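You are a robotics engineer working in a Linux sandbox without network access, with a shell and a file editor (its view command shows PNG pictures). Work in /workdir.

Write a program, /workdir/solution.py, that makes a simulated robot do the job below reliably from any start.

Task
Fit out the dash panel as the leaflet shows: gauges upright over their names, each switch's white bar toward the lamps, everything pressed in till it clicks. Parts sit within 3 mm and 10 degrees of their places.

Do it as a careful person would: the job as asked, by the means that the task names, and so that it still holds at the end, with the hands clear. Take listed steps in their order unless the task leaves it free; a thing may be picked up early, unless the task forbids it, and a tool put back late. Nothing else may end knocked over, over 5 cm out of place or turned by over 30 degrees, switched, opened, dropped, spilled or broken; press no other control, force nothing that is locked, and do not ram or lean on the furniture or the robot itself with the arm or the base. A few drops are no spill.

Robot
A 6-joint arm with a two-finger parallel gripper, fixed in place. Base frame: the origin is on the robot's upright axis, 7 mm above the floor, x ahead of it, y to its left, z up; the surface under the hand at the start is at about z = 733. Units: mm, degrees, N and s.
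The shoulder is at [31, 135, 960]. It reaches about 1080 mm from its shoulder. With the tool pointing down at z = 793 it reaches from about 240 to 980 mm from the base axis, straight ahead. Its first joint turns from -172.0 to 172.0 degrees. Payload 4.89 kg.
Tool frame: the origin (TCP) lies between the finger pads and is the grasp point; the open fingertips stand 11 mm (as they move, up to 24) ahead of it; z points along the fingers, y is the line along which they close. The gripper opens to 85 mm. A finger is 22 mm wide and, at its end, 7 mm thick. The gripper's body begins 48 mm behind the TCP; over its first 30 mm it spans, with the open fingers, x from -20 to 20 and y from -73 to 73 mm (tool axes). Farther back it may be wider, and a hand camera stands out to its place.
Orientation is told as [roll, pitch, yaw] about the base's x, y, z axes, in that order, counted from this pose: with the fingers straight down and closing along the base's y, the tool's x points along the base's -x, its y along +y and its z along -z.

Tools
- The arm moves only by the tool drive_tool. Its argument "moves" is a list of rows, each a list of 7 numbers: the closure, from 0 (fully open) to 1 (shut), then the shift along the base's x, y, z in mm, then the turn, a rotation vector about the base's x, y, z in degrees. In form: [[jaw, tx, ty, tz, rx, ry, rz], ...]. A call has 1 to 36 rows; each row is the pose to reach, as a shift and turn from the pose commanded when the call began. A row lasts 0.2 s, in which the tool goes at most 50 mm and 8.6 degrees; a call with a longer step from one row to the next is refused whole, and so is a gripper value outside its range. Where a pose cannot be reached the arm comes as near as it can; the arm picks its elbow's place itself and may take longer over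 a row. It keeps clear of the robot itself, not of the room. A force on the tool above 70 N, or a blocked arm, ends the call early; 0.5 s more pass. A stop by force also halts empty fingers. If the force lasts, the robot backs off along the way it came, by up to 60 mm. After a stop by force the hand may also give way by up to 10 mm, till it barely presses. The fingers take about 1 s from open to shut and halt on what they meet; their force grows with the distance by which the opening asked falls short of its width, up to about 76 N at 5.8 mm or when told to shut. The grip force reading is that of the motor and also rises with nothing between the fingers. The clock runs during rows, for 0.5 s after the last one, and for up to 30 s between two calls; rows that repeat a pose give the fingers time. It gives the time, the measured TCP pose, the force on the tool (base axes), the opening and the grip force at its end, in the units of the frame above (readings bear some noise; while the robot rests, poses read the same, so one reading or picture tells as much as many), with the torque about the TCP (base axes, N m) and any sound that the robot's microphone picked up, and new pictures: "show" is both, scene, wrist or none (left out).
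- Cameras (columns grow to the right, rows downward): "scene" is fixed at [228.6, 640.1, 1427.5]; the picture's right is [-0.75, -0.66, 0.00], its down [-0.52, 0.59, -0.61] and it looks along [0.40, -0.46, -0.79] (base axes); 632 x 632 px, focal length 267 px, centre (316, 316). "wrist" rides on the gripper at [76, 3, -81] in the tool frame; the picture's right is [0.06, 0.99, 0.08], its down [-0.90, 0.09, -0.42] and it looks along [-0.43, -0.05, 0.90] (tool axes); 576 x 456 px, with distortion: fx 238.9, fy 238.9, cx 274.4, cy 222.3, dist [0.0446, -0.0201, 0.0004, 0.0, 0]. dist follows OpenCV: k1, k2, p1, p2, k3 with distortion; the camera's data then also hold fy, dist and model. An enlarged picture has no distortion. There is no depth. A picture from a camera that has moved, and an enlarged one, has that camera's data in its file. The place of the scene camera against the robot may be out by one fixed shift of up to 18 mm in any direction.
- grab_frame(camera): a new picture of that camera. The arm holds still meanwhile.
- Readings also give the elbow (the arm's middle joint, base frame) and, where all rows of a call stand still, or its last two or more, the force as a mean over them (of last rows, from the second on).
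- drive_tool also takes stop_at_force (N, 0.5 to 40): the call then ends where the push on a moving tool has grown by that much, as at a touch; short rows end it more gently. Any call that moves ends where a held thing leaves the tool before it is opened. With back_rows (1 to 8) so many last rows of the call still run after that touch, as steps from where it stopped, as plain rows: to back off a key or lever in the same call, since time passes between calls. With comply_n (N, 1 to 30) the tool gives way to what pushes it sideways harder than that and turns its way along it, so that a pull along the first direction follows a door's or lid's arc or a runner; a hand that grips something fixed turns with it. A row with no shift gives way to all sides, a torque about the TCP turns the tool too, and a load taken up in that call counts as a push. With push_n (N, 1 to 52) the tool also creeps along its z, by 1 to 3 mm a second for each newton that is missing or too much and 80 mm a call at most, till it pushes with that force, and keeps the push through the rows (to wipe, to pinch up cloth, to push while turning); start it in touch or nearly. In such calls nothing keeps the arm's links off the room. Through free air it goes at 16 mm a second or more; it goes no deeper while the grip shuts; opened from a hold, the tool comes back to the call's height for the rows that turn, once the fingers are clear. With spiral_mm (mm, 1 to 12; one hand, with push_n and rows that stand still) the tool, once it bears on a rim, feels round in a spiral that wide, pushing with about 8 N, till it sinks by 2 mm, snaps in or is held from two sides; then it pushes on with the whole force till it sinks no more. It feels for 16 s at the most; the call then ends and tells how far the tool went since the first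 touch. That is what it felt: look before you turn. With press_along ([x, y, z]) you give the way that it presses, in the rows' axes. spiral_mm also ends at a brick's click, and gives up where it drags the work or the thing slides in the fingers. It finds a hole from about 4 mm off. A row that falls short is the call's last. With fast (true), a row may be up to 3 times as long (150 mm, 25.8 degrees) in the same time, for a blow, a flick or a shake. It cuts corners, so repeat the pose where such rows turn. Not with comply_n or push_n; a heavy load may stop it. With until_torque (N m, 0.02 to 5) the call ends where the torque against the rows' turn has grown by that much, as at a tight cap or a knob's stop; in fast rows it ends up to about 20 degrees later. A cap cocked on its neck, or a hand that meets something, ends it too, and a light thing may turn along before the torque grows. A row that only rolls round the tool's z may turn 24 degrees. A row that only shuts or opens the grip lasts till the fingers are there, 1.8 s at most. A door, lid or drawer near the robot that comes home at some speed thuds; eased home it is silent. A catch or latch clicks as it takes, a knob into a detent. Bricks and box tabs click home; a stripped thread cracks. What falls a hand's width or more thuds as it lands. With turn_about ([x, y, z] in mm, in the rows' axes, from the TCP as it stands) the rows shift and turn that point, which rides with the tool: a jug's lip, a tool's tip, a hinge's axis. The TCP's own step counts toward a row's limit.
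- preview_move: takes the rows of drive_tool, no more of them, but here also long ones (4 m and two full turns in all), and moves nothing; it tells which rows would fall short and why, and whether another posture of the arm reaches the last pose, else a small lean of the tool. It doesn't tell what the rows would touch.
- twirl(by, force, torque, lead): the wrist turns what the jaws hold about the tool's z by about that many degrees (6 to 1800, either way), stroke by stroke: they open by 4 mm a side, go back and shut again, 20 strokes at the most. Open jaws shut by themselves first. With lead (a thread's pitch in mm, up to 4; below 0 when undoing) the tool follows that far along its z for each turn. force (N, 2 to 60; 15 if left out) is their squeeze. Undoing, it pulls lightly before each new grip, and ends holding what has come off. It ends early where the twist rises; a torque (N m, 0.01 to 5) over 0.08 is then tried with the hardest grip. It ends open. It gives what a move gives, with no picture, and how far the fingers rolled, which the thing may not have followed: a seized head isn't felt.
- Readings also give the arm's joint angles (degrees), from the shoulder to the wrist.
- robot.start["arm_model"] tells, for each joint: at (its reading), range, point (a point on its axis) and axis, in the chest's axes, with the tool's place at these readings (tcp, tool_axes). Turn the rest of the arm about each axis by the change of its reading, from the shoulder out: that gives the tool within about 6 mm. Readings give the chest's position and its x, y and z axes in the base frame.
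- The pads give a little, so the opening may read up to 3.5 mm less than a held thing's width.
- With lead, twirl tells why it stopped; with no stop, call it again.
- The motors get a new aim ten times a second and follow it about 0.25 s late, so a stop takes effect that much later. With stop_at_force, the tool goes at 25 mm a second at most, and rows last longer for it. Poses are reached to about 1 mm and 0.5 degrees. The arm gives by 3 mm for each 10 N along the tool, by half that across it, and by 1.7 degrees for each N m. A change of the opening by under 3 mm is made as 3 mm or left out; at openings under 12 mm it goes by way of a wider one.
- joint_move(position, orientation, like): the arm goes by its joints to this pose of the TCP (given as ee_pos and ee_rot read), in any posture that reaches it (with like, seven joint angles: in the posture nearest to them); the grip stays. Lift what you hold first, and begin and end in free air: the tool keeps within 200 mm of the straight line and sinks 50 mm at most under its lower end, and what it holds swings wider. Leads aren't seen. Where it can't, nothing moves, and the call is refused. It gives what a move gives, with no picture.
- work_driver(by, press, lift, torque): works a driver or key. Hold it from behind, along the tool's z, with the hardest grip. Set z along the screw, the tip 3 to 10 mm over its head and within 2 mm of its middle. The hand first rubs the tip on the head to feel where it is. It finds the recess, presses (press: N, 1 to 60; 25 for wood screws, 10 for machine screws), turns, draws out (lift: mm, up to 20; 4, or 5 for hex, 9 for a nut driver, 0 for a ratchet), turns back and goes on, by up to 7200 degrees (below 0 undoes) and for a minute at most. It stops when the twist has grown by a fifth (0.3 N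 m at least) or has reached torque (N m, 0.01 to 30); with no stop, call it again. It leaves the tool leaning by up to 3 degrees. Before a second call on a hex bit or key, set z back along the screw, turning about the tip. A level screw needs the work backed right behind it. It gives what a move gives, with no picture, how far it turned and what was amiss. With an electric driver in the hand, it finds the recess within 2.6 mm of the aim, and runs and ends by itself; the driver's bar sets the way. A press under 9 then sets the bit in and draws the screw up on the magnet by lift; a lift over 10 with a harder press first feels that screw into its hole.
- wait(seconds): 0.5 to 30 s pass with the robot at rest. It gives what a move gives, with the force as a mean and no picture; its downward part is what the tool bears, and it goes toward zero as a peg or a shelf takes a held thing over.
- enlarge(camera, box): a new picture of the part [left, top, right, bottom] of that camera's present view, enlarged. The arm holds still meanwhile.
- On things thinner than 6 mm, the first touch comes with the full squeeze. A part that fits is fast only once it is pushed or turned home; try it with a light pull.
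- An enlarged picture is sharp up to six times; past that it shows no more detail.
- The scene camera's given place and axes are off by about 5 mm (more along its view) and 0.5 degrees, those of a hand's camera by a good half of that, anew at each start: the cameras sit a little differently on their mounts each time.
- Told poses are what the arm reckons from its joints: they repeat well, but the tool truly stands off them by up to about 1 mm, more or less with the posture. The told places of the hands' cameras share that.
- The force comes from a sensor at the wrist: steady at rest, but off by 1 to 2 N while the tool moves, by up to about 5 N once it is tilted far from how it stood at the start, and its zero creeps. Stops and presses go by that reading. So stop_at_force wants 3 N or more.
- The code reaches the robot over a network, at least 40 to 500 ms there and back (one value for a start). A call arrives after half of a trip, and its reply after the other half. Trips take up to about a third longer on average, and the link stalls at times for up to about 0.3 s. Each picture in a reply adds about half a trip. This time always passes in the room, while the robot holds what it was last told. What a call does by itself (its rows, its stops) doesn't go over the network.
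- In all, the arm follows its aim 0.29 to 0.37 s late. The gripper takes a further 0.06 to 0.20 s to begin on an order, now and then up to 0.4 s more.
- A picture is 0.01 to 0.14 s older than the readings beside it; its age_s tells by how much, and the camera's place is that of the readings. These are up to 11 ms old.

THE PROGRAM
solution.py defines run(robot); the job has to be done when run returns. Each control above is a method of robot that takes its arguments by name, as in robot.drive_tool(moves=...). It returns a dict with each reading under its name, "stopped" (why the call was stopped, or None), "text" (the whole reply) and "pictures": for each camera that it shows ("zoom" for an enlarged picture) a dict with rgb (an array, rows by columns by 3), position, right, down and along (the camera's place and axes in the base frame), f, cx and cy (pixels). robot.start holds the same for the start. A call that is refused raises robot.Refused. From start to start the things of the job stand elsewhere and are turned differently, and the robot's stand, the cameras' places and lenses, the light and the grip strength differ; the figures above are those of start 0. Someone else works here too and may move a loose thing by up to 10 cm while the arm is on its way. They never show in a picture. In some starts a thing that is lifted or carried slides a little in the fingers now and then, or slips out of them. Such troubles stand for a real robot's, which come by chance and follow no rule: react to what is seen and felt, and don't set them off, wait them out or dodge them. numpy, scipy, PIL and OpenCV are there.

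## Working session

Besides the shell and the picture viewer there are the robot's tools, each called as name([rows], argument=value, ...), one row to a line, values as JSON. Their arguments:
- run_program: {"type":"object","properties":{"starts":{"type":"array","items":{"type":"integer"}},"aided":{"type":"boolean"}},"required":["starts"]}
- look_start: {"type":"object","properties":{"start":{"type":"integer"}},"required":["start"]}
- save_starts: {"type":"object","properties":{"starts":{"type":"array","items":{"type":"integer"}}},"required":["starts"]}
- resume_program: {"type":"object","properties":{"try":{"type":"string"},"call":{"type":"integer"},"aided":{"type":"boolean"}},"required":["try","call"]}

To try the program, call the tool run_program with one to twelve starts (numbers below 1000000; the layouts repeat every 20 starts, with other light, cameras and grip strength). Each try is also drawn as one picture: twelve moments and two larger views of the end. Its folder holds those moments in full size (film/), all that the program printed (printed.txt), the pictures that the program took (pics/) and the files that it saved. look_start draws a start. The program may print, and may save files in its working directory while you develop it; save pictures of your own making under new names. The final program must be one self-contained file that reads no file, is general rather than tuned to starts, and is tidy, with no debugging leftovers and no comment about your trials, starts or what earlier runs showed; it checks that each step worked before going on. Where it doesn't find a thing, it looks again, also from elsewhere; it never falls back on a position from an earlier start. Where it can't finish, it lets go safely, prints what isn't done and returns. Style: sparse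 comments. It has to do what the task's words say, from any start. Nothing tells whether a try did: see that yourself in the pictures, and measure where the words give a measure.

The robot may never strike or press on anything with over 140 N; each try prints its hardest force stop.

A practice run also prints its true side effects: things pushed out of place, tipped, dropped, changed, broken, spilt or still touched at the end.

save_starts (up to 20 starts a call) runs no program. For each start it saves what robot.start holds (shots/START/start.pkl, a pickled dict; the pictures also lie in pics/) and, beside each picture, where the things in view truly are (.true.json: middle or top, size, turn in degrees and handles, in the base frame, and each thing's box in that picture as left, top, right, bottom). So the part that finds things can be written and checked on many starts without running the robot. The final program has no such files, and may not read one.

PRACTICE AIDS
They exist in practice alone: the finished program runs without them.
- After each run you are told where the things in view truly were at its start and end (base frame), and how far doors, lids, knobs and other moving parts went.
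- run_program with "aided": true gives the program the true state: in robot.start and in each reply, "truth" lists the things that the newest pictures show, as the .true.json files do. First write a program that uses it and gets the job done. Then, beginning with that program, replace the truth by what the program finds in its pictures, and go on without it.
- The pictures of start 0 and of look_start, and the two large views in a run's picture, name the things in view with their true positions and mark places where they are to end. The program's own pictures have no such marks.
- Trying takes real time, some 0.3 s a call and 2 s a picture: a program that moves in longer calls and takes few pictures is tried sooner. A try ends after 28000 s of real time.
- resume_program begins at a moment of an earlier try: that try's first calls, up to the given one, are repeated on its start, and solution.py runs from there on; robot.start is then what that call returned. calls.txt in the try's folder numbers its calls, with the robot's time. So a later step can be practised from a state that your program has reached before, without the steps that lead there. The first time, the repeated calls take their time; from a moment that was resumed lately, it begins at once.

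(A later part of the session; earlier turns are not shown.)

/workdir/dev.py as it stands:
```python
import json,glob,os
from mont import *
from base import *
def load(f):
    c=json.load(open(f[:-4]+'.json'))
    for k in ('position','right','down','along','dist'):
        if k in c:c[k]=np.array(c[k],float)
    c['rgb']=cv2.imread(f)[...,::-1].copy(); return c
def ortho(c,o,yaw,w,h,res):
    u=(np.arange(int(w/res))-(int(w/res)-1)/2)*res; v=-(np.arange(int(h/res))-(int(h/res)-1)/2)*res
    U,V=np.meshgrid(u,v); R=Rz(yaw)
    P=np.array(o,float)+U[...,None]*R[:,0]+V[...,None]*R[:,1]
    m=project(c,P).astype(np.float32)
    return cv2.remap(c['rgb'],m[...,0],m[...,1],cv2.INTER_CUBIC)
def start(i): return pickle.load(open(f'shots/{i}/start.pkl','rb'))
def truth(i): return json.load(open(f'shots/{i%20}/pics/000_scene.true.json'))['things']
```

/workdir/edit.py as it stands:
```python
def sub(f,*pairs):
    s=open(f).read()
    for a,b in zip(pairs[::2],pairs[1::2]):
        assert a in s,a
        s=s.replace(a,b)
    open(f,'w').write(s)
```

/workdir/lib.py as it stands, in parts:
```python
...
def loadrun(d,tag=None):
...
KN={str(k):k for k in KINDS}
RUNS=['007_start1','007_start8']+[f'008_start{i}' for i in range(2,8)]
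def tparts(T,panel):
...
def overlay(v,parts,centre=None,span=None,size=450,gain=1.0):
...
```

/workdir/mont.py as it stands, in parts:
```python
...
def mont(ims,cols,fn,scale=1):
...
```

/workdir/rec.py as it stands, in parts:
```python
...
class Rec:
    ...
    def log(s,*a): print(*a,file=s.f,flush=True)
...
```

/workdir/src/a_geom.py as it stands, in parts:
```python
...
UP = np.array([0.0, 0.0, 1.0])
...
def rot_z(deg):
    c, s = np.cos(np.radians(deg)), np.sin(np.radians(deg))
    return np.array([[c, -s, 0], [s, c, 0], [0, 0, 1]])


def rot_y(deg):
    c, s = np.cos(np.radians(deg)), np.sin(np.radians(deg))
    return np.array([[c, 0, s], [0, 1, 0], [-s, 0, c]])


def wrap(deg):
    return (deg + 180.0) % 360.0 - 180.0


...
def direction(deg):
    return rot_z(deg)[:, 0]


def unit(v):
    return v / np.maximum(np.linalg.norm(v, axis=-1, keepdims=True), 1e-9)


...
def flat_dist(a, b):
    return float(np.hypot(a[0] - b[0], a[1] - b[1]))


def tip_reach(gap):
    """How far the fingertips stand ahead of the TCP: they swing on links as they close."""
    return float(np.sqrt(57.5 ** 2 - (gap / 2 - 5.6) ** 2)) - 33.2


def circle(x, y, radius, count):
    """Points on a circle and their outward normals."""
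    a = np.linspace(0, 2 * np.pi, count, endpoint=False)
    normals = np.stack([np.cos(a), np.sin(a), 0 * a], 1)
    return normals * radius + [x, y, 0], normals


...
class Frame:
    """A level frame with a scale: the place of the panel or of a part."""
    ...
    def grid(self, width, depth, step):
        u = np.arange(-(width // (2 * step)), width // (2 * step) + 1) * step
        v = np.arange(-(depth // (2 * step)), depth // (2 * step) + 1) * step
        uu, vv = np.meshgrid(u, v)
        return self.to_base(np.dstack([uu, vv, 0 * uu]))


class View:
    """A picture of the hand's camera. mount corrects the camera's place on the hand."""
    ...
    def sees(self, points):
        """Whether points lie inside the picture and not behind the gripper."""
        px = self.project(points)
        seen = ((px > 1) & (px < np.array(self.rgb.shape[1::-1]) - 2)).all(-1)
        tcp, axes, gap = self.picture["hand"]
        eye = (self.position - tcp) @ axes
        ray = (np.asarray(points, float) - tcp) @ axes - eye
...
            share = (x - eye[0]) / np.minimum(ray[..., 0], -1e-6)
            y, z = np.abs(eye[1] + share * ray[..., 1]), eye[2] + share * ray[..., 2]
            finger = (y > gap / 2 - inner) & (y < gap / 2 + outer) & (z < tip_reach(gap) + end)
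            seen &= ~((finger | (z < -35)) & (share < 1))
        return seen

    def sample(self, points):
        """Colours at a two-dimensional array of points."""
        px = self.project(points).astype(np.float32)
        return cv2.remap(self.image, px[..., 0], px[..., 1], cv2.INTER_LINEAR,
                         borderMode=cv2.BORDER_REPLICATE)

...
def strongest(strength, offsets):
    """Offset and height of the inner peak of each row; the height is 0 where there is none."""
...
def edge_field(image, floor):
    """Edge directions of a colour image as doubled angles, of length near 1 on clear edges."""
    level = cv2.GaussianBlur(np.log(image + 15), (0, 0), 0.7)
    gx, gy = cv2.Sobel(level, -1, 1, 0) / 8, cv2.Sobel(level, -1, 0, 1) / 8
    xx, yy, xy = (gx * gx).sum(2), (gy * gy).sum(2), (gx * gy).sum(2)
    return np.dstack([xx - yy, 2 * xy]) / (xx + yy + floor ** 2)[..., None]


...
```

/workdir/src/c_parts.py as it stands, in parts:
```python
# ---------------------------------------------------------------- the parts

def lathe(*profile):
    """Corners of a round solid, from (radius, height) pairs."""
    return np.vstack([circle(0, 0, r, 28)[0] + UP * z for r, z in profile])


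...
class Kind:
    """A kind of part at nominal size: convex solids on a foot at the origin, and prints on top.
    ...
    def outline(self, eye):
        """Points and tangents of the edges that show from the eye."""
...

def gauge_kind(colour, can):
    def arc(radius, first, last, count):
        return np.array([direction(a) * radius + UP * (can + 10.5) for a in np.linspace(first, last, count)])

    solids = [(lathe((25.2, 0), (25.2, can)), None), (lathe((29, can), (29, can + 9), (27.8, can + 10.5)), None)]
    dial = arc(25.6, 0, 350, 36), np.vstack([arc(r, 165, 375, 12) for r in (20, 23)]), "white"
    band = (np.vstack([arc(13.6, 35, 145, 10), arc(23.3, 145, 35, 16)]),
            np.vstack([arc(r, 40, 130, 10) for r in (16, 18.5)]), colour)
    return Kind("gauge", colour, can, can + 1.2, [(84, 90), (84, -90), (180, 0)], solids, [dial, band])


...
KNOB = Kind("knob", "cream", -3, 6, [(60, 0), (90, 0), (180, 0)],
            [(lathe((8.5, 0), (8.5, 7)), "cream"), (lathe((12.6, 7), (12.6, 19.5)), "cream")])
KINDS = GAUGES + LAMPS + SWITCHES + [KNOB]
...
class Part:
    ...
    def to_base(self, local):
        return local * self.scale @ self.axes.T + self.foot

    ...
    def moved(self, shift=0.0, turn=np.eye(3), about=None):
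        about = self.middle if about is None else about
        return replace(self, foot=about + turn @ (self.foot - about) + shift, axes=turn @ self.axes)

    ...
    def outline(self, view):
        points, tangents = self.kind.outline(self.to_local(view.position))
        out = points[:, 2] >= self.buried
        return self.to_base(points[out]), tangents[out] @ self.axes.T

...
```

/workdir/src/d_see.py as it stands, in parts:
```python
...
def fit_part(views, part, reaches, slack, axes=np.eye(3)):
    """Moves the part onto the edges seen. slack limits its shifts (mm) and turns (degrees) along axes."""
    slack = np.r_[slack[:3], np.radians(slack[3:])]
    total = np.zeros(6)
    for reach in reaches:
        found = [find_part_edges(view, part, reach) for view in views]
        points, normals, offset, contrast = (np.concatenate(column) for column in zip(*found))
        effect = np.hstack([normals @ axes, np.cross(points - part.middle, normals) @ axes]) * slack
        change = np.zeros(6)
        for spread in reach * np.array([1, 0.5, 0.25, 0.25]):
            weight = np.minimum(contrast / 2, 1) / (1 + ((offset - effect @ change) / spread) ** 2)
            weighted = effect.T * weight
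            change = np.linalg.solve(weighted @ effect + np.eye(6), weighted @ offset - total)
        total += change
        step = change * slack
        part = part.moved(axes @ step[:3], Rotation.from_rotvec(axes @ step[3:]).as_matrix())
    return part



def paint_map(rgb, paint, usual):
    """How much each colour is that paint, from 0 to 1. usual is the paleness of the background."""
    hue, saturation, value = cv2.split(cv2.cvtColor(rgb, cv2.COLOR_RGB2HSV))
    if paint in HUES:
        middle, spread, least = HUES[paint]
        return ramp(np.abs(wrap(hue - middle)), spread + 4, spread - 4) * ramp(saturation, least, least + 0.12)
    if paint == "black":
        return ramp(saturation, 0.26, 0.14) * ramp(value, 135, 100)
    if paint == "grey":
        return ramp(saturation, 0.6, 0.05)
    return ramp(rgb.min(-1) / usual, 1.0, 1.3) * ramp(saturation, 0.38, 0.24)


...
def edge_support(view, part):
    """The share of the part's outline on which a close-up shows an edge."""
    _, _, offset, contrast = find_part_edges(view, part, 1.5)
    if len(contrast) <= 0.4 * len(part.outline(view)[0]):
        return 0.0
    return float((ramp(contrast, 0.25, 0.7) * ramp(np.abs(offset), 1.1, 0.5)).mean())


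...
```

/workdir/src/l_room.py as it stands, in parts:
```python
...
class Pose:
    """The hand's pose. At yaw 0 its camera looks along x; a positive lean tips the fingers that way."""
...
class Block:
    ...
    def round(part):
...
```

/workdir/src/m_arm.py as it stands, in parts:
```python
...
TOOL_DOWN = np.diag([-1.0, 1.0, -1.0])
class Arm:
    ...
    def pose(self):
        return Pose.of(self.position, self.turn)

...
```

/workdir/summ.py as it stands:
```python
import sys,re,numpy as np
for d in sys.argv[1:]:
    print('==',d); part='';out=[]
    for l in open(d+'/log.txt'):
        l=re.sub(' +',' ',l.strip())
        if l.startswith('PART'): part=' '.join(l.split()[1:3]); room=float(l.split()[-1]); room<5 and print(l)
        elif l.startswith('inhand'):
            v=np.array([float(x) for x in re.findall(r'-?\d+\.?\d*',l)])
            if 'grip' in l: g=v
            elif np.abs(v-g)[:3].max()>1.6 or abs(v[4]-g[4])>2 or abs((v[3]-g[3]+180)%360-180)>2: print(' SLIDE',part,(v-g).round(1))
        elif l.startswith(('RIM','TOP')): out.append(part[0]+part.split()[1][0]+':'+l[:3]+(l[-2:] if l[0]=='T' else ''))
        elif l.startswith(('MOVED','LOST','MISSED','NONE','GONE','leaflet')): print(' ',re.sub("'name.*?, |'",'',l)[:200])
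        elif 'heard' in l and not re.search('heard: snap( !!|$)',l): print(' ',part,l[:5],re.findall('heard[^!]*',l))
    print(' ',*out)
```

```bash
        stands = [(pose, lead.middle) for lead in leads for pose in self.viewpoints(lead.head)[:1]]
        for pose, near in stands + [(pose, pose.tcp) for pose in self.lookouts()]:
            self.travel(pose, gap=FULL_GAP)
            for guess in sorted(self.look_round(kind), key=lambda p: flat_dist(p.middle, near) - 200 * p.score):
                part = self.inspect(guess)
                if part:
                    yield part


def apart(parts, others=()):
    """The parts, best first, without those that overlap a better one or one of the others."""
    kept = []
    for part in sorted(parts, key=lambda p: -p.score):
        if all(flat_dist(part.middle, p.middle) > 0.42 * (part.kind.width + p.kind.width) for p in [*others, *kept]):
            kept.append(part)
    return kept


EOF
cat > src/o_job.py <<'EOF'
# ---------------------------------------------------------------- the job

class Job:
    def __init__(self, robot):
        self.arm = Arm(robot)
        self.bench = Bench(self.arm)
        self.held = None
        self.clicked = set()
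        self.bad_grips = []

    def do(self):
        bench = self.bench
        bench.find_panel()
        bench.read_leaflet()
        bench.survey()
        for seats in (bench.seats[:len(GAUGE_SEATS + LAMP_SEATS)], bench.seats):
            for _ in range(3):
                for seat in seats:
                    self.fit(seat)
                self.press_loosened()
                self.check(seats)
                if bench.filled.issuperset(seats):
                    break

    def fit(self, seat):
        for _ in range(8):
            if seat in self.bench.filled:
                return
            for part in self.bench.find(seat.kind):
                if self.handle(part, seat):
                    break
            else:
                return

    def handle(self, part, seat):
        """Brings the part a step nearer to its seat; false if there is no way to grip it."""
        if is_in(part, seat):
            self.bench.loose.remove(part)
            self.bench.filled.add(seat)
            if seat not in self.clicked:
                self.press_top(seat)
            return True
        shunned = [grip.yaw for grip in self.bad_grips if flat_dist(grip.tcp, part.head) < 30]
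        grip = choose_grip(part, seat, self.bench.blocks(part), shunned)
        if grip is None:
            return False
        if self.pick(part, grip):
            if part.tilt < UPRIGHT:
                self.insert(seat)
            if self.held:
                self.set_down()
        return True

    def pick(self, part, grip):
        arm, bench = self.arm, self.bench
        width = width_across(part, grip.yaw)
        if not bench.travel(grip.raised(45), gap=min(width + 35, FULL_GAP)):
            self.bad_grips.append(grip)
            return False
        view = bench.close_up(part.head, part.size + 50)
        turns = 0 if part.kind.round and part.tilt < UPRIGHT else 3
        seen = fit_part([view], part, (2, 1, 0.7), [3, 3, 0, 0, 0, turns])
        if edge_support(view, seen) < 0.35:
            return False
        grip = grip_pose(seen, grip.yaw + heading(seen.axes @ part.axes[0]), grip.lean)
        arm.move(grip.raised(max(22, part.corners[:, 2].max() - grip.tcp[2] + 30)), gap=width + OPEN_BY)
        if arm.move(grip, step=5, stop_at_force=8):
            arm.settle(grip)
            arm.set_gap(0)
            if -4.5 < arm.gap - width < 3:
                self.held = in_hand(arm.pose, seen)
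                bench.loose.remove(part)
                arm.shift(UP * (part.buried + 15), step=10)
                return self.holding()
            arm.set_gap(width + OPEN_BY)
        self.bad_grips.append(grip)
        arm.shift(UP * 50, step=15)
        return False

    def holding(self):
        """Whether the part is still in the hand. If not, it is to be sought under the hand."""
        if self.arm.gap < width_across(self.held, 0) - 8:
            self.drop_from_hand(score=0)
            self.arm.shift(UP * 30, step=15, rest=8)
        return self.held is not None

    def drop_from_hand(self, score):
        part, self.held = in_room(self.arm.pose, self.held), None
        level = self.bench.face if self.bench.over_panel(part.middle) else self.bench.table
        self.bench.loose.append(replace(part.resting_on(min(level, part.corners[:, 2].min())), score=score))

    def let_go(self):
        self.arm.set_gap(width_across(self.held, 0) + RELEASE_BY)
        self.arm.shift(UP * 40, step=15)

    def carry(self, goal):
        """Carries the part to the pose and sees how it sits in the fingers there."""
        arrived = self.bench.travel(goal, step=30)
        if not self.holding() or not arrived:
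            return False
        pose = self.arm.pose
        part = in_room(pose, self.held)
        self.held = in_hand(pose, follow_slide(self.bench.close_up(part.middle, part.size + 40), part, pose.yaw))
        return True

    def insert(self, seat):
        """Puts the held part into its seat. It stays in the hand if it does not go in."""
        arm = self.arm
        run_in = (SPINDLE_HEIGHT + KNOB.sunk if seat.kind is KNOB else seat.kind.sunk) * seat.scale
        if not self.carry(seat_pose(self.held, seat).raised(run_in + 10)):
            return
        goal, clicks = seat_pose(self.held, seat), arm.clicks
        arm.settle(goal.raised(run_in + 6))
        arm.shift(UP * (goal.tcp[2] - 3 - arm.position[2]), step=3, stop_at_force=6)
        if self.holding() and arm.position[2] - goal.tcp[2] > 0.55 * run_in:
            arm.drive(np.zeros((30, 6)), push_n=15, spiral_mm=5, press_along=[0, 0, -1])
        if not self.held or not self.holding():
            return
        if arm.position[2] - goal.tcp[2] > 0.55 * run_in:
            arm.shift(UP * (run_in + 5), step=10)
            self.holding()
            return
        pushed = self.push(clicks, 28, goal.tcp[2] - 1)
        # Some of the push stays on while the fingers open, so that they do not draw the part out again.
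        arm.shift(UP * max(pushed - 5, 0))
        self.let_go()
        self.held = None
        self.bench.filled.add(seat)
        self.clicked.add(seat)
        if arm.clicks <= clicks:
            self.clicked.remove(seat)
            self.press_top(seat)

    def push(self, clicks, force, lowest):
        """Pushes down in steps till the count of clicks is passed. Gives how far it was told to go."""
        arm, pushed = self.arm, 0.0
        while arm.clicks <= clicks and arm.force[2] < force and arm.position[2] > lowest and pushed < 45:
            step = float(np.clip((force + 2 - arm.force[2]) / 3, 1.5, 6))
            if not arm.shift(-UP * step, step=3, rest=2):
                return 0.0
            pushed += step
        return pushed

    def press_top(self, seat, tries=3):
        """Presses on the part with shut fingers till it clicks."""
        arm, clicks = self.arm, self.arm.clicks
        # The edge of the fingertips bears on a sloping rocker, and has to do so over the switch's middle.
        offsets = (-11, -8, -14) if seat.kind.name == "switch" else (0, 8, -8)
        for offset in offsets[:tries]:
            top = seat.to_base(UP * seat.kind.height) + seat.axes[:, 1] * offset
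            pose = Pose(top + UP * tip_reach(0), seat.yaw + 90)
            if flat_dist(arm.position, top) > 40:
                self.bench.travel(pose.raised(30), gap=0)
            arm.move(pose.raised(25), gap=0)
            arm.set_gap(0)
            arm.shift(-UP * 32, step=3, stop_at_force=6)
            proud = arm.position[2] - pose.tcp[2]
            pushed = self.push(clicks, 56 if proud < 4 or seat.kind is KNOB else 25, pose.tcp[2] - 5)
            arm.shift(UP * (pushed + 25), step=10)
            if arm.clicks > clicks:
                self.clicked.add(seat)
                return

    def press_loosened(self):
        """Presses the fitted parts again if one was heard to pop out."""
        for seat in reversed(self.bench.seats):
            if self.arm.clicks < len(self.clicked) and seat in self.bench.filled:
                self.press_top(seat, tries=1)

    def set_down(self):
        """Puts the held part on a free piece of the table, as near to upright as the wrist allows."""
        arm = self.arm
        for _ in range(2):
            goal = self.free_place()
            if not self.carry(goal.raised(25)):
                if self.held:
                    raise Trouble("the arm was stopped while carrying a part")
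                return
            if abs(righting_lean(self.held, goal.lean)[0] - goal.lean) < 4:
                break
        arm.shift(-UP * 35, step=2, stop_at_force=4)
        if self.holding():
            held = self.held
            self.drop_from_hand(score=0)
            arm.set_gap(width_across(held, 0) + OPEN_BY)
            arm.shift(UP * 50, step=15)

    def free_place(self):
        """The hand's pose for putting the held part down."""
        bench, blocks = self.bench, self.bench.blocks()
        spots = replace(bench.panel, origin=at_height(bench.panel.origin, bench.table)).grid(900, 500, 20).reshape(-1, 3)
        edges = ConvexHull(bench.ground).equations
        spots = spots[(spots[:, :2] @ edges[:, :2].T + edges[:, 2]).max(1) < -10]
        free = np.min([block.distances(spots) for block in blocks], 0)
        merit = np.minimum(free, 90) - np.abs(np.hypot(*spots[:, :2].T) - 680) / 8
        lean, _ = righting_lean(self.held, self.arm.pose.lean)
        options = []
        for index, yaw in itertools.product(np.argsort(-merit)[:15], range(0, 360, 20)):
            pose = Pose(spots[index], yaw, lean)
            part = in_room(pose, self.held)
            pose = pose.shifted(part.moved(spots[index] - part.middle).resting_on(bench.table).foot - part.foot)
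            hull = pose.hull(FULL_GAP)
            if pose.reachable(140) and pose.wrist()[1][2] > bench.table + 100:
                options.append((min(clearance(hull, blocks), 30) + merit[index] / 5 - abs(pose.twist()) / 20, pose))
        if not options:
            raise Trouble("there is no free place to put a part down")
        return max(options, key=lambda option: option[0])[1]

    def check(self, seats):
        """Looks at the fitted parts; those that do not sit right count as loose again."""
        bench = self.bench
        doubtful = [seat for seat in seats if seat in bench.filled]
        for stand in ((0, -20, 110), (-90, -50, 110), (90, 10, 110)):
            if doubtful:
                bench.travel(bench.by_panel(*stand), gap=FULL_GAP)
            views = []
            for seat in list(doubtful):
                if not any(view.sees(seat.halo(view)).all() for view in views):
                    views.append(bench.close_up(seat.head + 35 * seat.axes[:, 0], 130))
                view = max(views, key=lambda v: v.sees(seat.halo(v)).sum())
                part = fit_part([view], seat, (2, 1.2, 0.8), [2, 2, 0, 0, 0, 10 * (not seat.kind.round)])
                if is_in(part, seat) and judge(view, part) > 0.25:
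                    doubtful.remove(seat)
        for seat in doubtful:
            bench.filled.remove(seat)
            bench.loose.append(replace(seat, score=0))

    def withdraw(self):
        """Lets go of what is held, once it rests on something, and takes the hand clear."""
        if self.held:
            self.arm.shift(-UP * 175, step=5, stop_at_force=4)
            self.let_go()
        if self.bench.leaflet:
            self.bench.travel(self.bench.by_panel(0, -80, 200))
        self.arm.set_gap(FULL_GAP)

    def faults(self):
        for number, seat in enumerate(self.bench.seats, 1):
            if seat not in self.bench.filled:
                yield f"the {seat.kind} for place {number} is not fitted"
            elif seat not in self.clicked:
                yield f"the {seat.kind} in place {number} was not heard to click"
        if self.arm.clicks < len(self.clicked & self.bench.filled):
            yield "a part was heard to pop out again"


def is_in(part, seat):
    return (flat_dist(part.foot, seat.foot) < 2.5 and abs(part.foot[2] - seat.foot[2]) < 4 and part.tilt < UPRIGHT
            and (seat.kind.round or abs(wrap(part.yaw - seat.yaw)) < 8))


def run(robot):
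    job, faults = Job(robot), []
    for stage in (job.do, job.withdraw):
        try:
            stage()
        except (Trouble, robot.Refused) as trouble:
            faults.append(str(trouble))
    faults += job.faults()
    print("Not done: " + "; ".join(faults) + "." if faults else "The panel is fitted out and every part clicked.")
EOF
python - <<'EOF'
from edit import sub
sub('src/d_see.py','def paint_peaks(view, grid, allowed, paint, count):','''def follow_slide(view, part, yaw):
    """The held part as a close-up shows it; it can only have slid along the pads, which face across yaw."""
    axes, rolls = rot_z(yaw), 10 * (part.kind.name == "gauge")
    still = fit_part([view], part, (1.2, 0.8), [0.4, 0.4, 0.4, 0, 0, rolls], axes)
    slid = [fit_part([view], part.moved(axes @ [x, 0, z], axes @ rot_y(tip) @ axes.T, part.head),
                     (3, 2, 1.2, 0.8), [2, 0.4, 2, 0, 6, rolls], axes)
            for x, z, tip in ((0, 0, 0), (4, 0, 0), (-4, 0, 0), (0, -5, 0), (0, 0, 12), (0, 0, -12))]
    best = max(slid, key=lambda p: edge_support(view, p))
    if edge_support(view, best) > edge_support(view, still) + 0.15:
        return best
    return replace(part, axes=still.axes)


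def paint_peaks(view, grid, allowed, paint):''','[np.argsort(-lump[peaks])[:count]]','[np.argsort(-lump[peaks])]')
sub('src/l_room.py','''    def hides(self, points, eye):
        return np.min([self.distances(points + (eye - points) * share) for share in np.linspace(0, 0.5, 9)], 0) < 0
''','''    def hides(self, point, eye):
        return self.distances(np.linspace(point, eye, 60)).min() < 0
''')
EOF
cat > t3.py <<'EOF'
from lib import *
import collections
cv2.setNumThreads(1)
D=collections.defaultdict(list); rng=np.random.default_rng(0)
for r in RUNS:
    M,panel,mount=loadrun(r,'held')
    for m in M:
        v=View(m,mount); pose=Pose.of(m['hand'][0],m['hand'][1]@TOOL_DOWN)
        ps=[p for p in tparts(m['truth'],panel) if flat_dist(p.foot,pose.tcp)<25 and p.foot[2]>panel.origin[2]]
        if not ps: continue
        p=ps[0]; p.foot[2]=p.t['centre'][2]-(p.kind.height/2+(p.kind is KNOB)*.6)*p.scale; A=rot_z(pose.yaw)
        p.foot-=A[:,1]*((p.foot-pose.tcp)@A[:,1])
        for name,d,tip in (('none',[0,0,0],0),('x+4',[4,0,0],0),('x-4',[-4,0,0],0),('z5',[0,0,5],0),('tip',[0,0,0],10)):
            q=follow_slide(v,p.moved(A@d,A@rot_y(tip)@A.T,p.head),pose.yaw)
            D[p.kind.name,name].append(np.r_[((q.foot-p.foot)@A)[[0,2]],q.tilt,wrap(q.yaw-p.yaw),edge_support(v,q)])
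for k in sorted(D): print(k,len(D[k]),np.median(D[k],0),np.percentile(np.abs(D[k]),80,axis=0)[:4],np.abs(D[k]).max(0)[:4])
EOF
time python t3.py
```

```text
('gauge', 'none') 32 [0.   0.   0.   0.1  0.71] [0.   0.   0.   1.74] [1.28 0.79 0.29 3.  ]
('gauge', 'tip') 32 [-0.59  0.97  0.3  -2.02  0.78] [0.93 1.54 0.51 6.45] [5.03 2.67 6.35 8.47]
('gauge', 'x+4') 32 [-0.31  0.8   0.19 -0.91  0.77] [0.86 1.45 0.53 6.09] [4.   1.74 0.83 7.25]
('gauge', 'x-4') 32 [-0.37  0.72  0.19 -1.09  0.76] [0.9  1.35 0.53 6.09] [4.64 1.74 3.43 7.25]
('gauge', 'z5') 32 [-1.05  1.98  0.21  4.06  0.81] [1.5  2.45 0.44 6.73] [2.31 2.9  0.75 8.13]
('knob', 'none') 16 [0.   0.   0.12 0.   0.85] [1.56 1.54 2.61 0.02] [2.43 3.94 8.45 0.27]
('knob', 'tip') 16 [-1.01  0.2   6.88  0.02  0.75] [ 2.28  0.3  10.    0.38] [ 2.39  0.47 10.    0.43]
('knob', 'x+4') 16 [ 3.25 -5.18  0.46  0.    0.9 ] [3.71 5.32 0.99 0.  ] [3.9  5.49 9.17 0.36]
('knob', 'x-4') 16 [-4.17  0.06  0.52  0.    0.72] [7.57 5.14 1.19 0.01] [8.2  5.38 5.2  0.05]
('knob', 'z5') 16 [-1.32  4.45  1.19  0.    0.74] [4.   5.27 8.52 0.11] [4.65 5.54 9.31 0.37]
('lamp', 'none') 31 [0.   0.   0.   0.   0.82] [0. 0. 0. 0.] [ 5.36  1.09 10.16  0.3 ]
('lamp', 'tip') 31 [-5.05  0.44 10.    0.    0.83] [ 5.19  0.45 10.    0.3 ] [ 5.45  0.88 10.    0.43]
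('lamp', 'x+4') 31 [0.53 0.08 1.8  0.   0.89] [0.98 0.38 2.08 0.01] [4.52 5.39 2.97 0.04]
('lamp', 'x-4') 31 [0.53 0.15 1.84 0.   0.89] [1.46 0.56 2.32 0.02] [5.98 1.77 6.88 0.12]
('lamp', 'z5') 31 [-2.34  5.44  2.71  0.    0.96] [2.77 5.65 3.04 0.03] [6.43 6.06 6.17 0.16]
('switch', 'none') 39 [0.   0.   0.   0.   0.83] [0. 0. 0. 0.] [4.73 1.01 9.97 0.  ]
('switch', 'tip') 39 [-4.69  0.42 10.    0.    0.77] [ 4.99  0.44 10.    0.01] [ 5.05  1.24 11.27  0.01]
('switch', 'x+4') 39 [0.24 0.3  2.35 0.   0.86] [1.78 1.09 6.05 0.  ] [13.3   1.86 20.45  0.02]
('switch', 'x-4') 39 [-0.14  0.29  1.17  0.    0.85] [0.65 0.45 1.87 0.  ] [4.   1.05 2.69 0.  ]
('switch', 'z5') 39 [-0.22  0.38  1.21  0.    0.85] [0.69 3.64 1.82 0.  ] [1.91 5.   2.69 0.  ]
real	0m50.608s
user	0m49.190s
sys	0m0.363s
```

```bash
cd /workdir && python summ.py runs/007_start{1,8} runs/008_start{2,3,4,5,6,7} 2>&1 | grep -E "==|SLIDE|LOST|MOVED" | cut -c1-150; cat > t3.py <<'EOF'
from lib import *
I=[]
for r,k in (('008_start2','cream knob'),('008_start4','red lamp'),('008_start3','black switch'),('008_start6','blue gauge')):
    M,panel,mount=loadrun(r,k)
    for tag in ('hover','grip','held'):
        m=[m for m in M if m['tag'].startswith(tag)][0]; v=View(m,mount); pose=Pose.of(m['hand'][0],m['hand'][1]@TOOL_DOWN)
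        p=min(tparts(m['truth'],panel),key=lambda p:flat_dist(p.foot,pose.tcp))
        q=fit_part([v],p,(1.2,.8),[.5,.5,0,0,0,3]); I.append(overlay(v,[q],q.middle,q.size+14,400,1.5))
mont([I[i*3+j] for j in range(3) for i in range(4)],4,'v/a.png')
EOF
python t3.py
```

```text
== runs/007_start1
== runs/007_start8
  MOVED yellow gauge [ 659. -230. 739.] -76.0 {centre: [604.0, -223.0, 760.0], size: [62.0, 62.0, 43.0], yaw: -72.0, tilt: 0, foot_top_z: [739.0, 782.
== runs/008_start2
== runs/008_start3
  LOST [819.4 323.6 910.3] [-213.12 54.6 107.42]
  MOVED red gauge [884. 535. 747.] -154.0 {centre: [831.0, 393.0, 768.0], size: [54.0, 54.0, 42.0], yaw: -142.0, tilt: 0, foot_top_z: [747.0, 789.0]} 
 SLIDE cream knob [ 0.1 -0.8  0.9 17.   0.  -0.3]
== runs/008_start4
== runs/008_start5
  LOST [763. -48.2 896.4] [207.11 25.21 99.61]
  MOVED yellow lamp [ 872. -150. 739.] -60.0 {centre: [796.0, -201.0, 741.0], size: [21.0, 21.0, 36.0], yaw: 159.0, tilt: 81, foot_top_z: [727.0, 755.
== runs/008_start6
== runs/008_start7
 SLIDE cream knob [-0.9  0.1  2.3  1.   0.   0. ]
```

View /workdir/v/a.png

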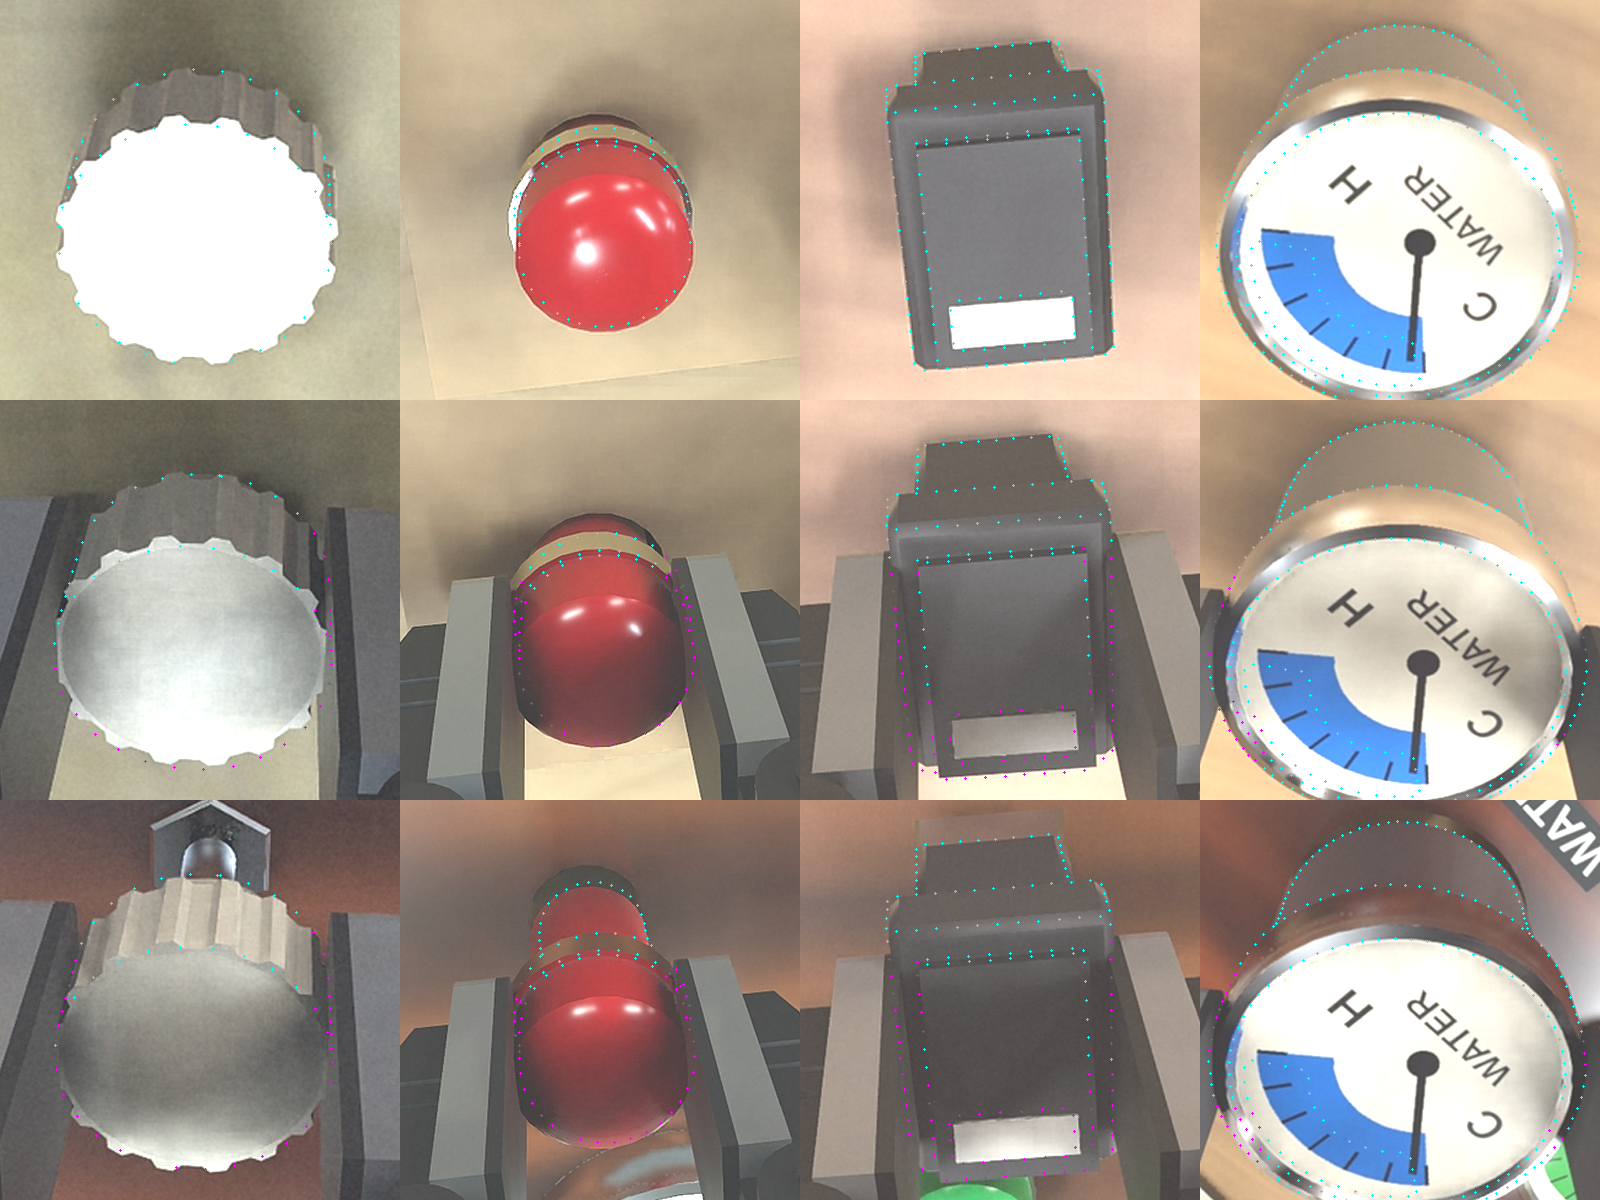

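```bash
cd /workdir && python - <<'EOF'
from edit import sub
sub('src/a_geom.py','''        for x, inner, outer, end in ((12, 3, 16, 3), (-12, 3, 16, 3), (20, 14, 35, -38)):''','''        tip = tip_reach(gap) + 3
        for x, inner, outer, end in ((12, 2, 16, tip), (-12, 2, 16, tip), (20, 14, 35, -27)):''','(z < tip_reach(gap) + end)','(z < end)')
sub('src/c_parts.py','lathe((12.6, 7), (12.6, 19.5))','lathe((12.4, 7), (12.4, 19))')
sub('src/d_see.py','''as_matrix())
    return part
''','''as_matrix())
    return turn_to_band(views, part) if part.kind.name == "gauge" and slack[5] and part.tilt < 45 else part


def turn_to_band(views, gauge):
    """Turns a gauge about its axis onto the two ends of the coloured band on its dial."""
    ring = np.array([circle(0, 0, radius, 360)[0] for radius in (15.5, 17.5, 19.5, 21.5)]) + UP * gauge.kind.height
    pale = sum(np.log(view.sample(gauge.to_base(ring)).min(2) + 60).mean(0) for view in views)
    slope = ndimage.gaussian_filter1d(pale, 1.5, order=1, mode="wrap")
    turns = np.arange(-25, 26)
    turn, _ = strongest((slope[BAND[1] + turns] - slope[BAND[0] + turns])[None], turns)
    return replace(gauge, axes=gauge.axes @ rot_z(turn[0]))
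''')
sub('src/c_parts.py','arc(13.6, 35, 145, 10), arc(23.3, 145, 35, 16)','arc(13.6, *BAND, 10), arc(23.3, *BAND[::-1], 16)','''the parts

def lathe''','''the parts

BAND = (35, 145)


def lathe''')
EOF
cat > t4.py <<'EOF'
from lib import *
import collections
cv2.setNumThreads(1)
D=collections.defaultdict(list); rng=np.random.default_rng(0)
for r in RUNS:
    M,panel,mount=loadrun(r,'held')
    for m in M:
        v=View(m,mount); pose=Pose.of(m['hand'][0],m['hand'][1]@TOOL_DOWN)
        ps=[p for p in tparts(m['truth'],panel) if flat_dist(p.foot,pose.tcp)<25 and p.foot[2]>panel.origin[2]]
        if not ps: continue
        p=ps[0]; p.foot[2]=p.t['centre'][2]-(p.kind.height/2+(p.kind is KNOB)*.8)*p.scale; A=rot_z(pose.yaw)
        p.foot-=A[:,1]*((p.foot-pose.tcp)@A[:,1])
        for name,d,tip in (('none',[0,0,0],0),('x+4',[4,0,0],0),('x-4',[-4,0,0],0),('z5',[0,0,5],0),('tip',[0,0,0],10)):
            q=follow_slide(v,p.moved(A@d,A@rot_y(tip)@A.T,p.head),pose.yaw)
            D[p.kind.name,name].append(np.r_[((q.foot-p.foot)@A)[[0,2]],q.tilt,wrap(q.yaw-p.yaw),edge_support(v,q)])
for k in sorted(D): print(*k,len(D[k]),np.median(D[k],0).round(1),np.percentile(np.abs(D[k]),80,axis=0)[:4].round(1),np.abs(D[k]).max(0)[:4].round(1))
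EOF
time python t4.py
```

```text
gauge none 32 [ 0.   0.   0.  -8.   0.7] [ 0.   0.   0.  10.5] [ 1.3  0.8  0.3 15.3]
gauge tip 32 [-0.4  0.7  0.3 -9.4  0.8] [ 0.8  1.2  0.6 10.7] [ 5.8  1.7 10.  13.5]
gauge x+4 32 [-0.2  0.7  0.3 -8.6  0.8] [ 0.8  1.4  0.5 11.2] [ 4.   1.7  0.8 17.7]
gauge x-4 32 [-0.2  0.1  0.3 -6.5  0.8] [ 0.8  1.4  0.5 10.2] [ 4.6  1.7  3.5 13.3]
gauge z5 32 [ -0.9   1.8   0.2 -10.4   0.8] [ 1.3  2.3  0.4 11.8] [ 1.8  2.6  0.8 16.5]
knob none 16 [0.  0.  0.  0.  0.9] [0. 0. 0. 0.] [0. 0. 0. 0.]
knob tip 16 [0.5 0.  1.9 0.  0.9] [0.8 0.2 2.4 0. ] [ 2.3  0.5 10.   0.1]
knob x+4 16 [ 0.5 -0.1  0.8  0.   0.9] [1.8 1.5 1.2 0. ] [1.9 1.8 1.6 0. ]
knob x-4 16 [0.3 0.1 0.8 0.  0.9] [0.7 0.4 1.  0. ] [1.6 1.8 1.6 0. ]
knob z5 16 [0.3 0.  0.8 0.  0.9] [0.5 0.3 1.2 0. ] [1.6 2.8 1.6 0. ]
lamp none 31 [0.  0.  0.  0.  0.8] [0. 0. 0. 0.] [5.3 1.7 6.1 0. ]
lamp tip 31 [-5.1  0.5 10.   0.   0.8] [ 5.4  0.6 10.   0.3] [ 6.1  2.7 10.   0.4]
lamp x+4 31 [0.2 0.7 1.5 0.  0.9] [0.6 0.9 1.7 0. ] [1.1 1.3 2.7 0. ]
lamp x-4 31 [0.  1.8 2.7 0.  0.9] [1.2 2.  3.4 0. ] [6.4 2.5 7.4 0.2]
lamp z5 31 [-2.1  5.   2.9  0.   1. ] [2.4 5.3 3.2 0. ] [6.6 5.5 6.4 0.2]
switch none 39 [0.  0.  0.  0.  0.8] [0. 0. 0. 0.] [1.7 1.  2.7 0. ]
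switch tip 39 [-4.7  0.4 10.   0.   0.7] [ 5.   0.4 10.   0. ] [ 5.1  0.9 10.   0. ]
switch x+4 39 [ 0.  -0.5  1.9  0.   0.9] [1.  0.9 2.6 0. ] [1.7 3.5 3.  0. ]
switch x-4 39 [ 0.  -0.2  1.3  0.   0.9] [0.5 0.7 2.1 0. ] [4.  0.9 2.7 0. ]
switch z5 39 [ 0.  -0.   1.4  0.   0.9] [0.4 0.8 2.1 0. ] [5.1 5.  7.1 0. ]
real	0m57.509s
user	0m56.472s
sys	0m0.192s
```

```bash
cd /workdir && cat > t3.py <<'EOF'
from lib import *
import collections
A=collections.defaultdict(list)
for r in RUNS:
    M,panel,mount=loadrun(r,'hover')
    for m in M:
        if 'gauge' not in m['tag']: continue
        v=View(m,mount); p=[p for p in tparts(m['truth'],panel) if str(p.kind)==m['tag'][6:]]
        if not p or not v.sees(p[0].corners).all(): continue
        q=fit_part([v],p[0],(2,1,.7),[2,2,0,0,0,0])
        g=Frame(UP*q.kind.height,0).grid(62,62,.125)[::-1]; A[q.kind.colour].append(v.sample(q.to_base(g)))
I=[]
for k in A:
    im=np.median(A[k],0).astype(np.uint8); P=KN[k+' gauge'].outline(UP*1000)[0]
    for x,y,_ in P: cv2.circle(im,(int(round(248+x*8)),int(round(248-y*8))),2,(255,0,255),-1)
    I.append(im)
mont(I[:3],3,'v/a.png')
EOF
python t3.py
```

```text
(no output)
```

View /workdir/v/a.png

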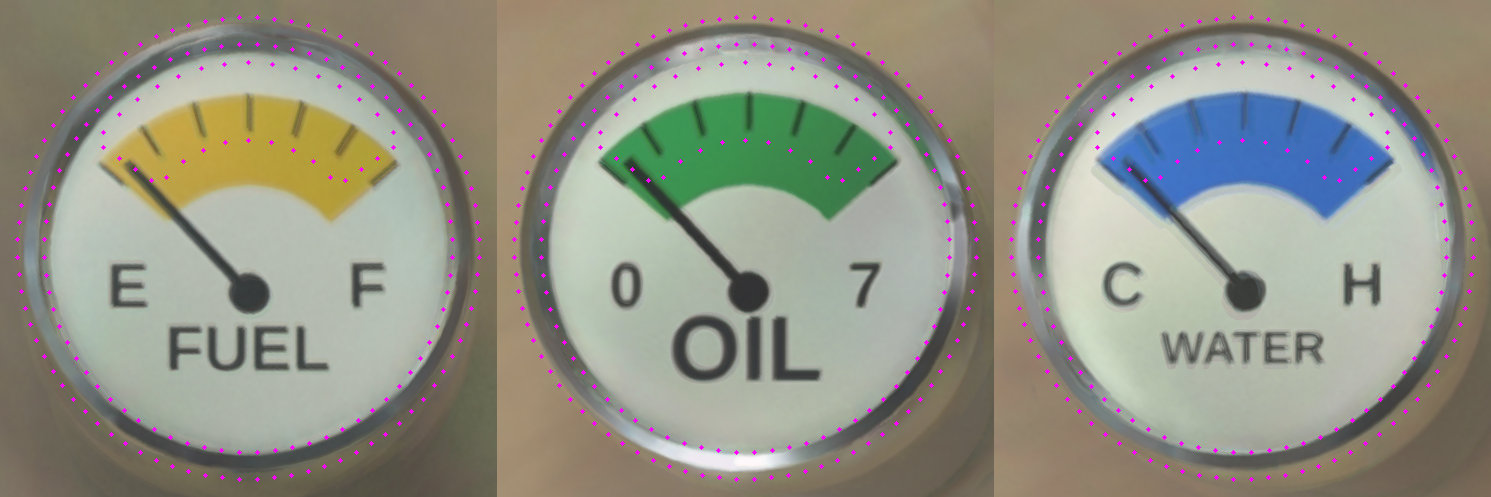

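```bash
cd /workdir && python - <<'EOF'
from edit import sub
s=open('src/d_see.py').read()
a=s.index('    return turn_to_band'); b=s.index('def paint_map')
open('src/d_see.py','w').write(s[:a]+'    return part\n\n\n'+s[b:])
s=open('src/c_parts.py').read()
a=s.index('def gauge_kind'); b=s.index('    return Kind("gauge"')
s=s[:a]+'''def gauge_kind(colour, can):
    def arc(y, radius, first, last, count):
        return np.array([direction(a) * radius + [0, y, can + 10.5] for a in np.linspace(first, last, count)])

    solids = [(lathe((25.2, 0), (25.2, can)), None), (lathe((29, can), (29, can + 8), (27.2, can + 10.5)), None)]
    dial = arc(0, 25.1, 0, 350, 36), np.vstack([arc(0, r, 170, 370, 12) for r in (20.5, 23)]), "white"
    band = (np.vstack([arc(-5, 13.5, 41, 139, 10), arc(-5, 24.7, 139, 41, 16)]),
            np.vstack([arc(-5, r, 47, 125, 10) for r in (16, 18.5)]), colour)
'''+s[b:]
s=s.replace('BAND = (35, 145)\n\n\n','')
open('src/c_parts.py','w').write(s)
EOF
cat > t3.py <<'EOF'
from lib import *
import lib
cv2.setNumThreads(1)
D=[]
for r in RUNS:
    M,panel,mount=loadrun(r,'lamp')
    for m in M:
        v=View(m,mount); pose=Pose.of(m['hand'][0],m['hand'][1]@TOOL_DOWN); ps=[p for p in tparts(m['truth'],panel) if flat_dist(p.foot,pose.tcp)<15]
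        if not ps or not m['tag'].startswith('held'): continue
        p=ps[0]; p.foot[2]=p.t['centre'][2]-18*p.scale; A=rot_z(pose.yaw); p.axes=A
        if abs(pose.lean)>1: continue
        p.foot[:2]=pose.tcp[:2]
        s=unit(v.position-p.middle); u=unit(np.cross(UP,s)); w=np.cross(s,u); t=np.arange(-240,241)/10*p.scale
        G=p.middle+t[None,:,None]*u-t[:,None,None]*w; im=v.sample(G); e=edge_field(im,.01); P=p.outline(v)[0]; d=P-v.position; P=v.position+d*(((p.middle-v.position)@s)/(d@s))[:,None]
        D.append((np.linalg.norm(e,axis=2),im,np.c_[(P-p.middle)@u,-(P-p.middle)@w]*10/p.scale+240))
I=[np.dstack([(np.mean([d[0] for d in D],0)*400).clip(0,255).astype(np.uint8)]*3),(D[0][1]*1.5).clip(0,255).astype(np.uint8)]
for im in I:
    for x,y in D[0][2]: cv2.circle(im,(int(x),int(y)),2,(255,0,255),-1)
mont(I,2,'v/a.png')
EOF
python t3.py; python t4.py | grep gauge
```

```text
gauge none 32 [ 0.   0.   0.  -0.3  0.7] [0.  0.  0.  0.6] [0.2 1.7 0.9 2.2]
gauge tip 32 [ 0.2 -0.9  0.6 -0.1  0.8] [1.1 1.3 1.  0.6] [ 8.2  1.7 10.   2.6]
gauge x+4 32 [ 0.3 -1.1  0.5 -0.   0.8] [1.  1.7 0.8 0.6] [3.  2.7 1.7 2.3]
gauge x-4 32 [ 0.1 -0.9  0.4  0.1  0.8] [1.  1.2 0.8 0.5] [4.  2.  5.1 2.3]
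gauge z5 32 [ 0.1 -1.   0.4 -0.   0.8] [0.5 1.3 0.7 0.6] [1.4 5.  1.4 2.3]
```

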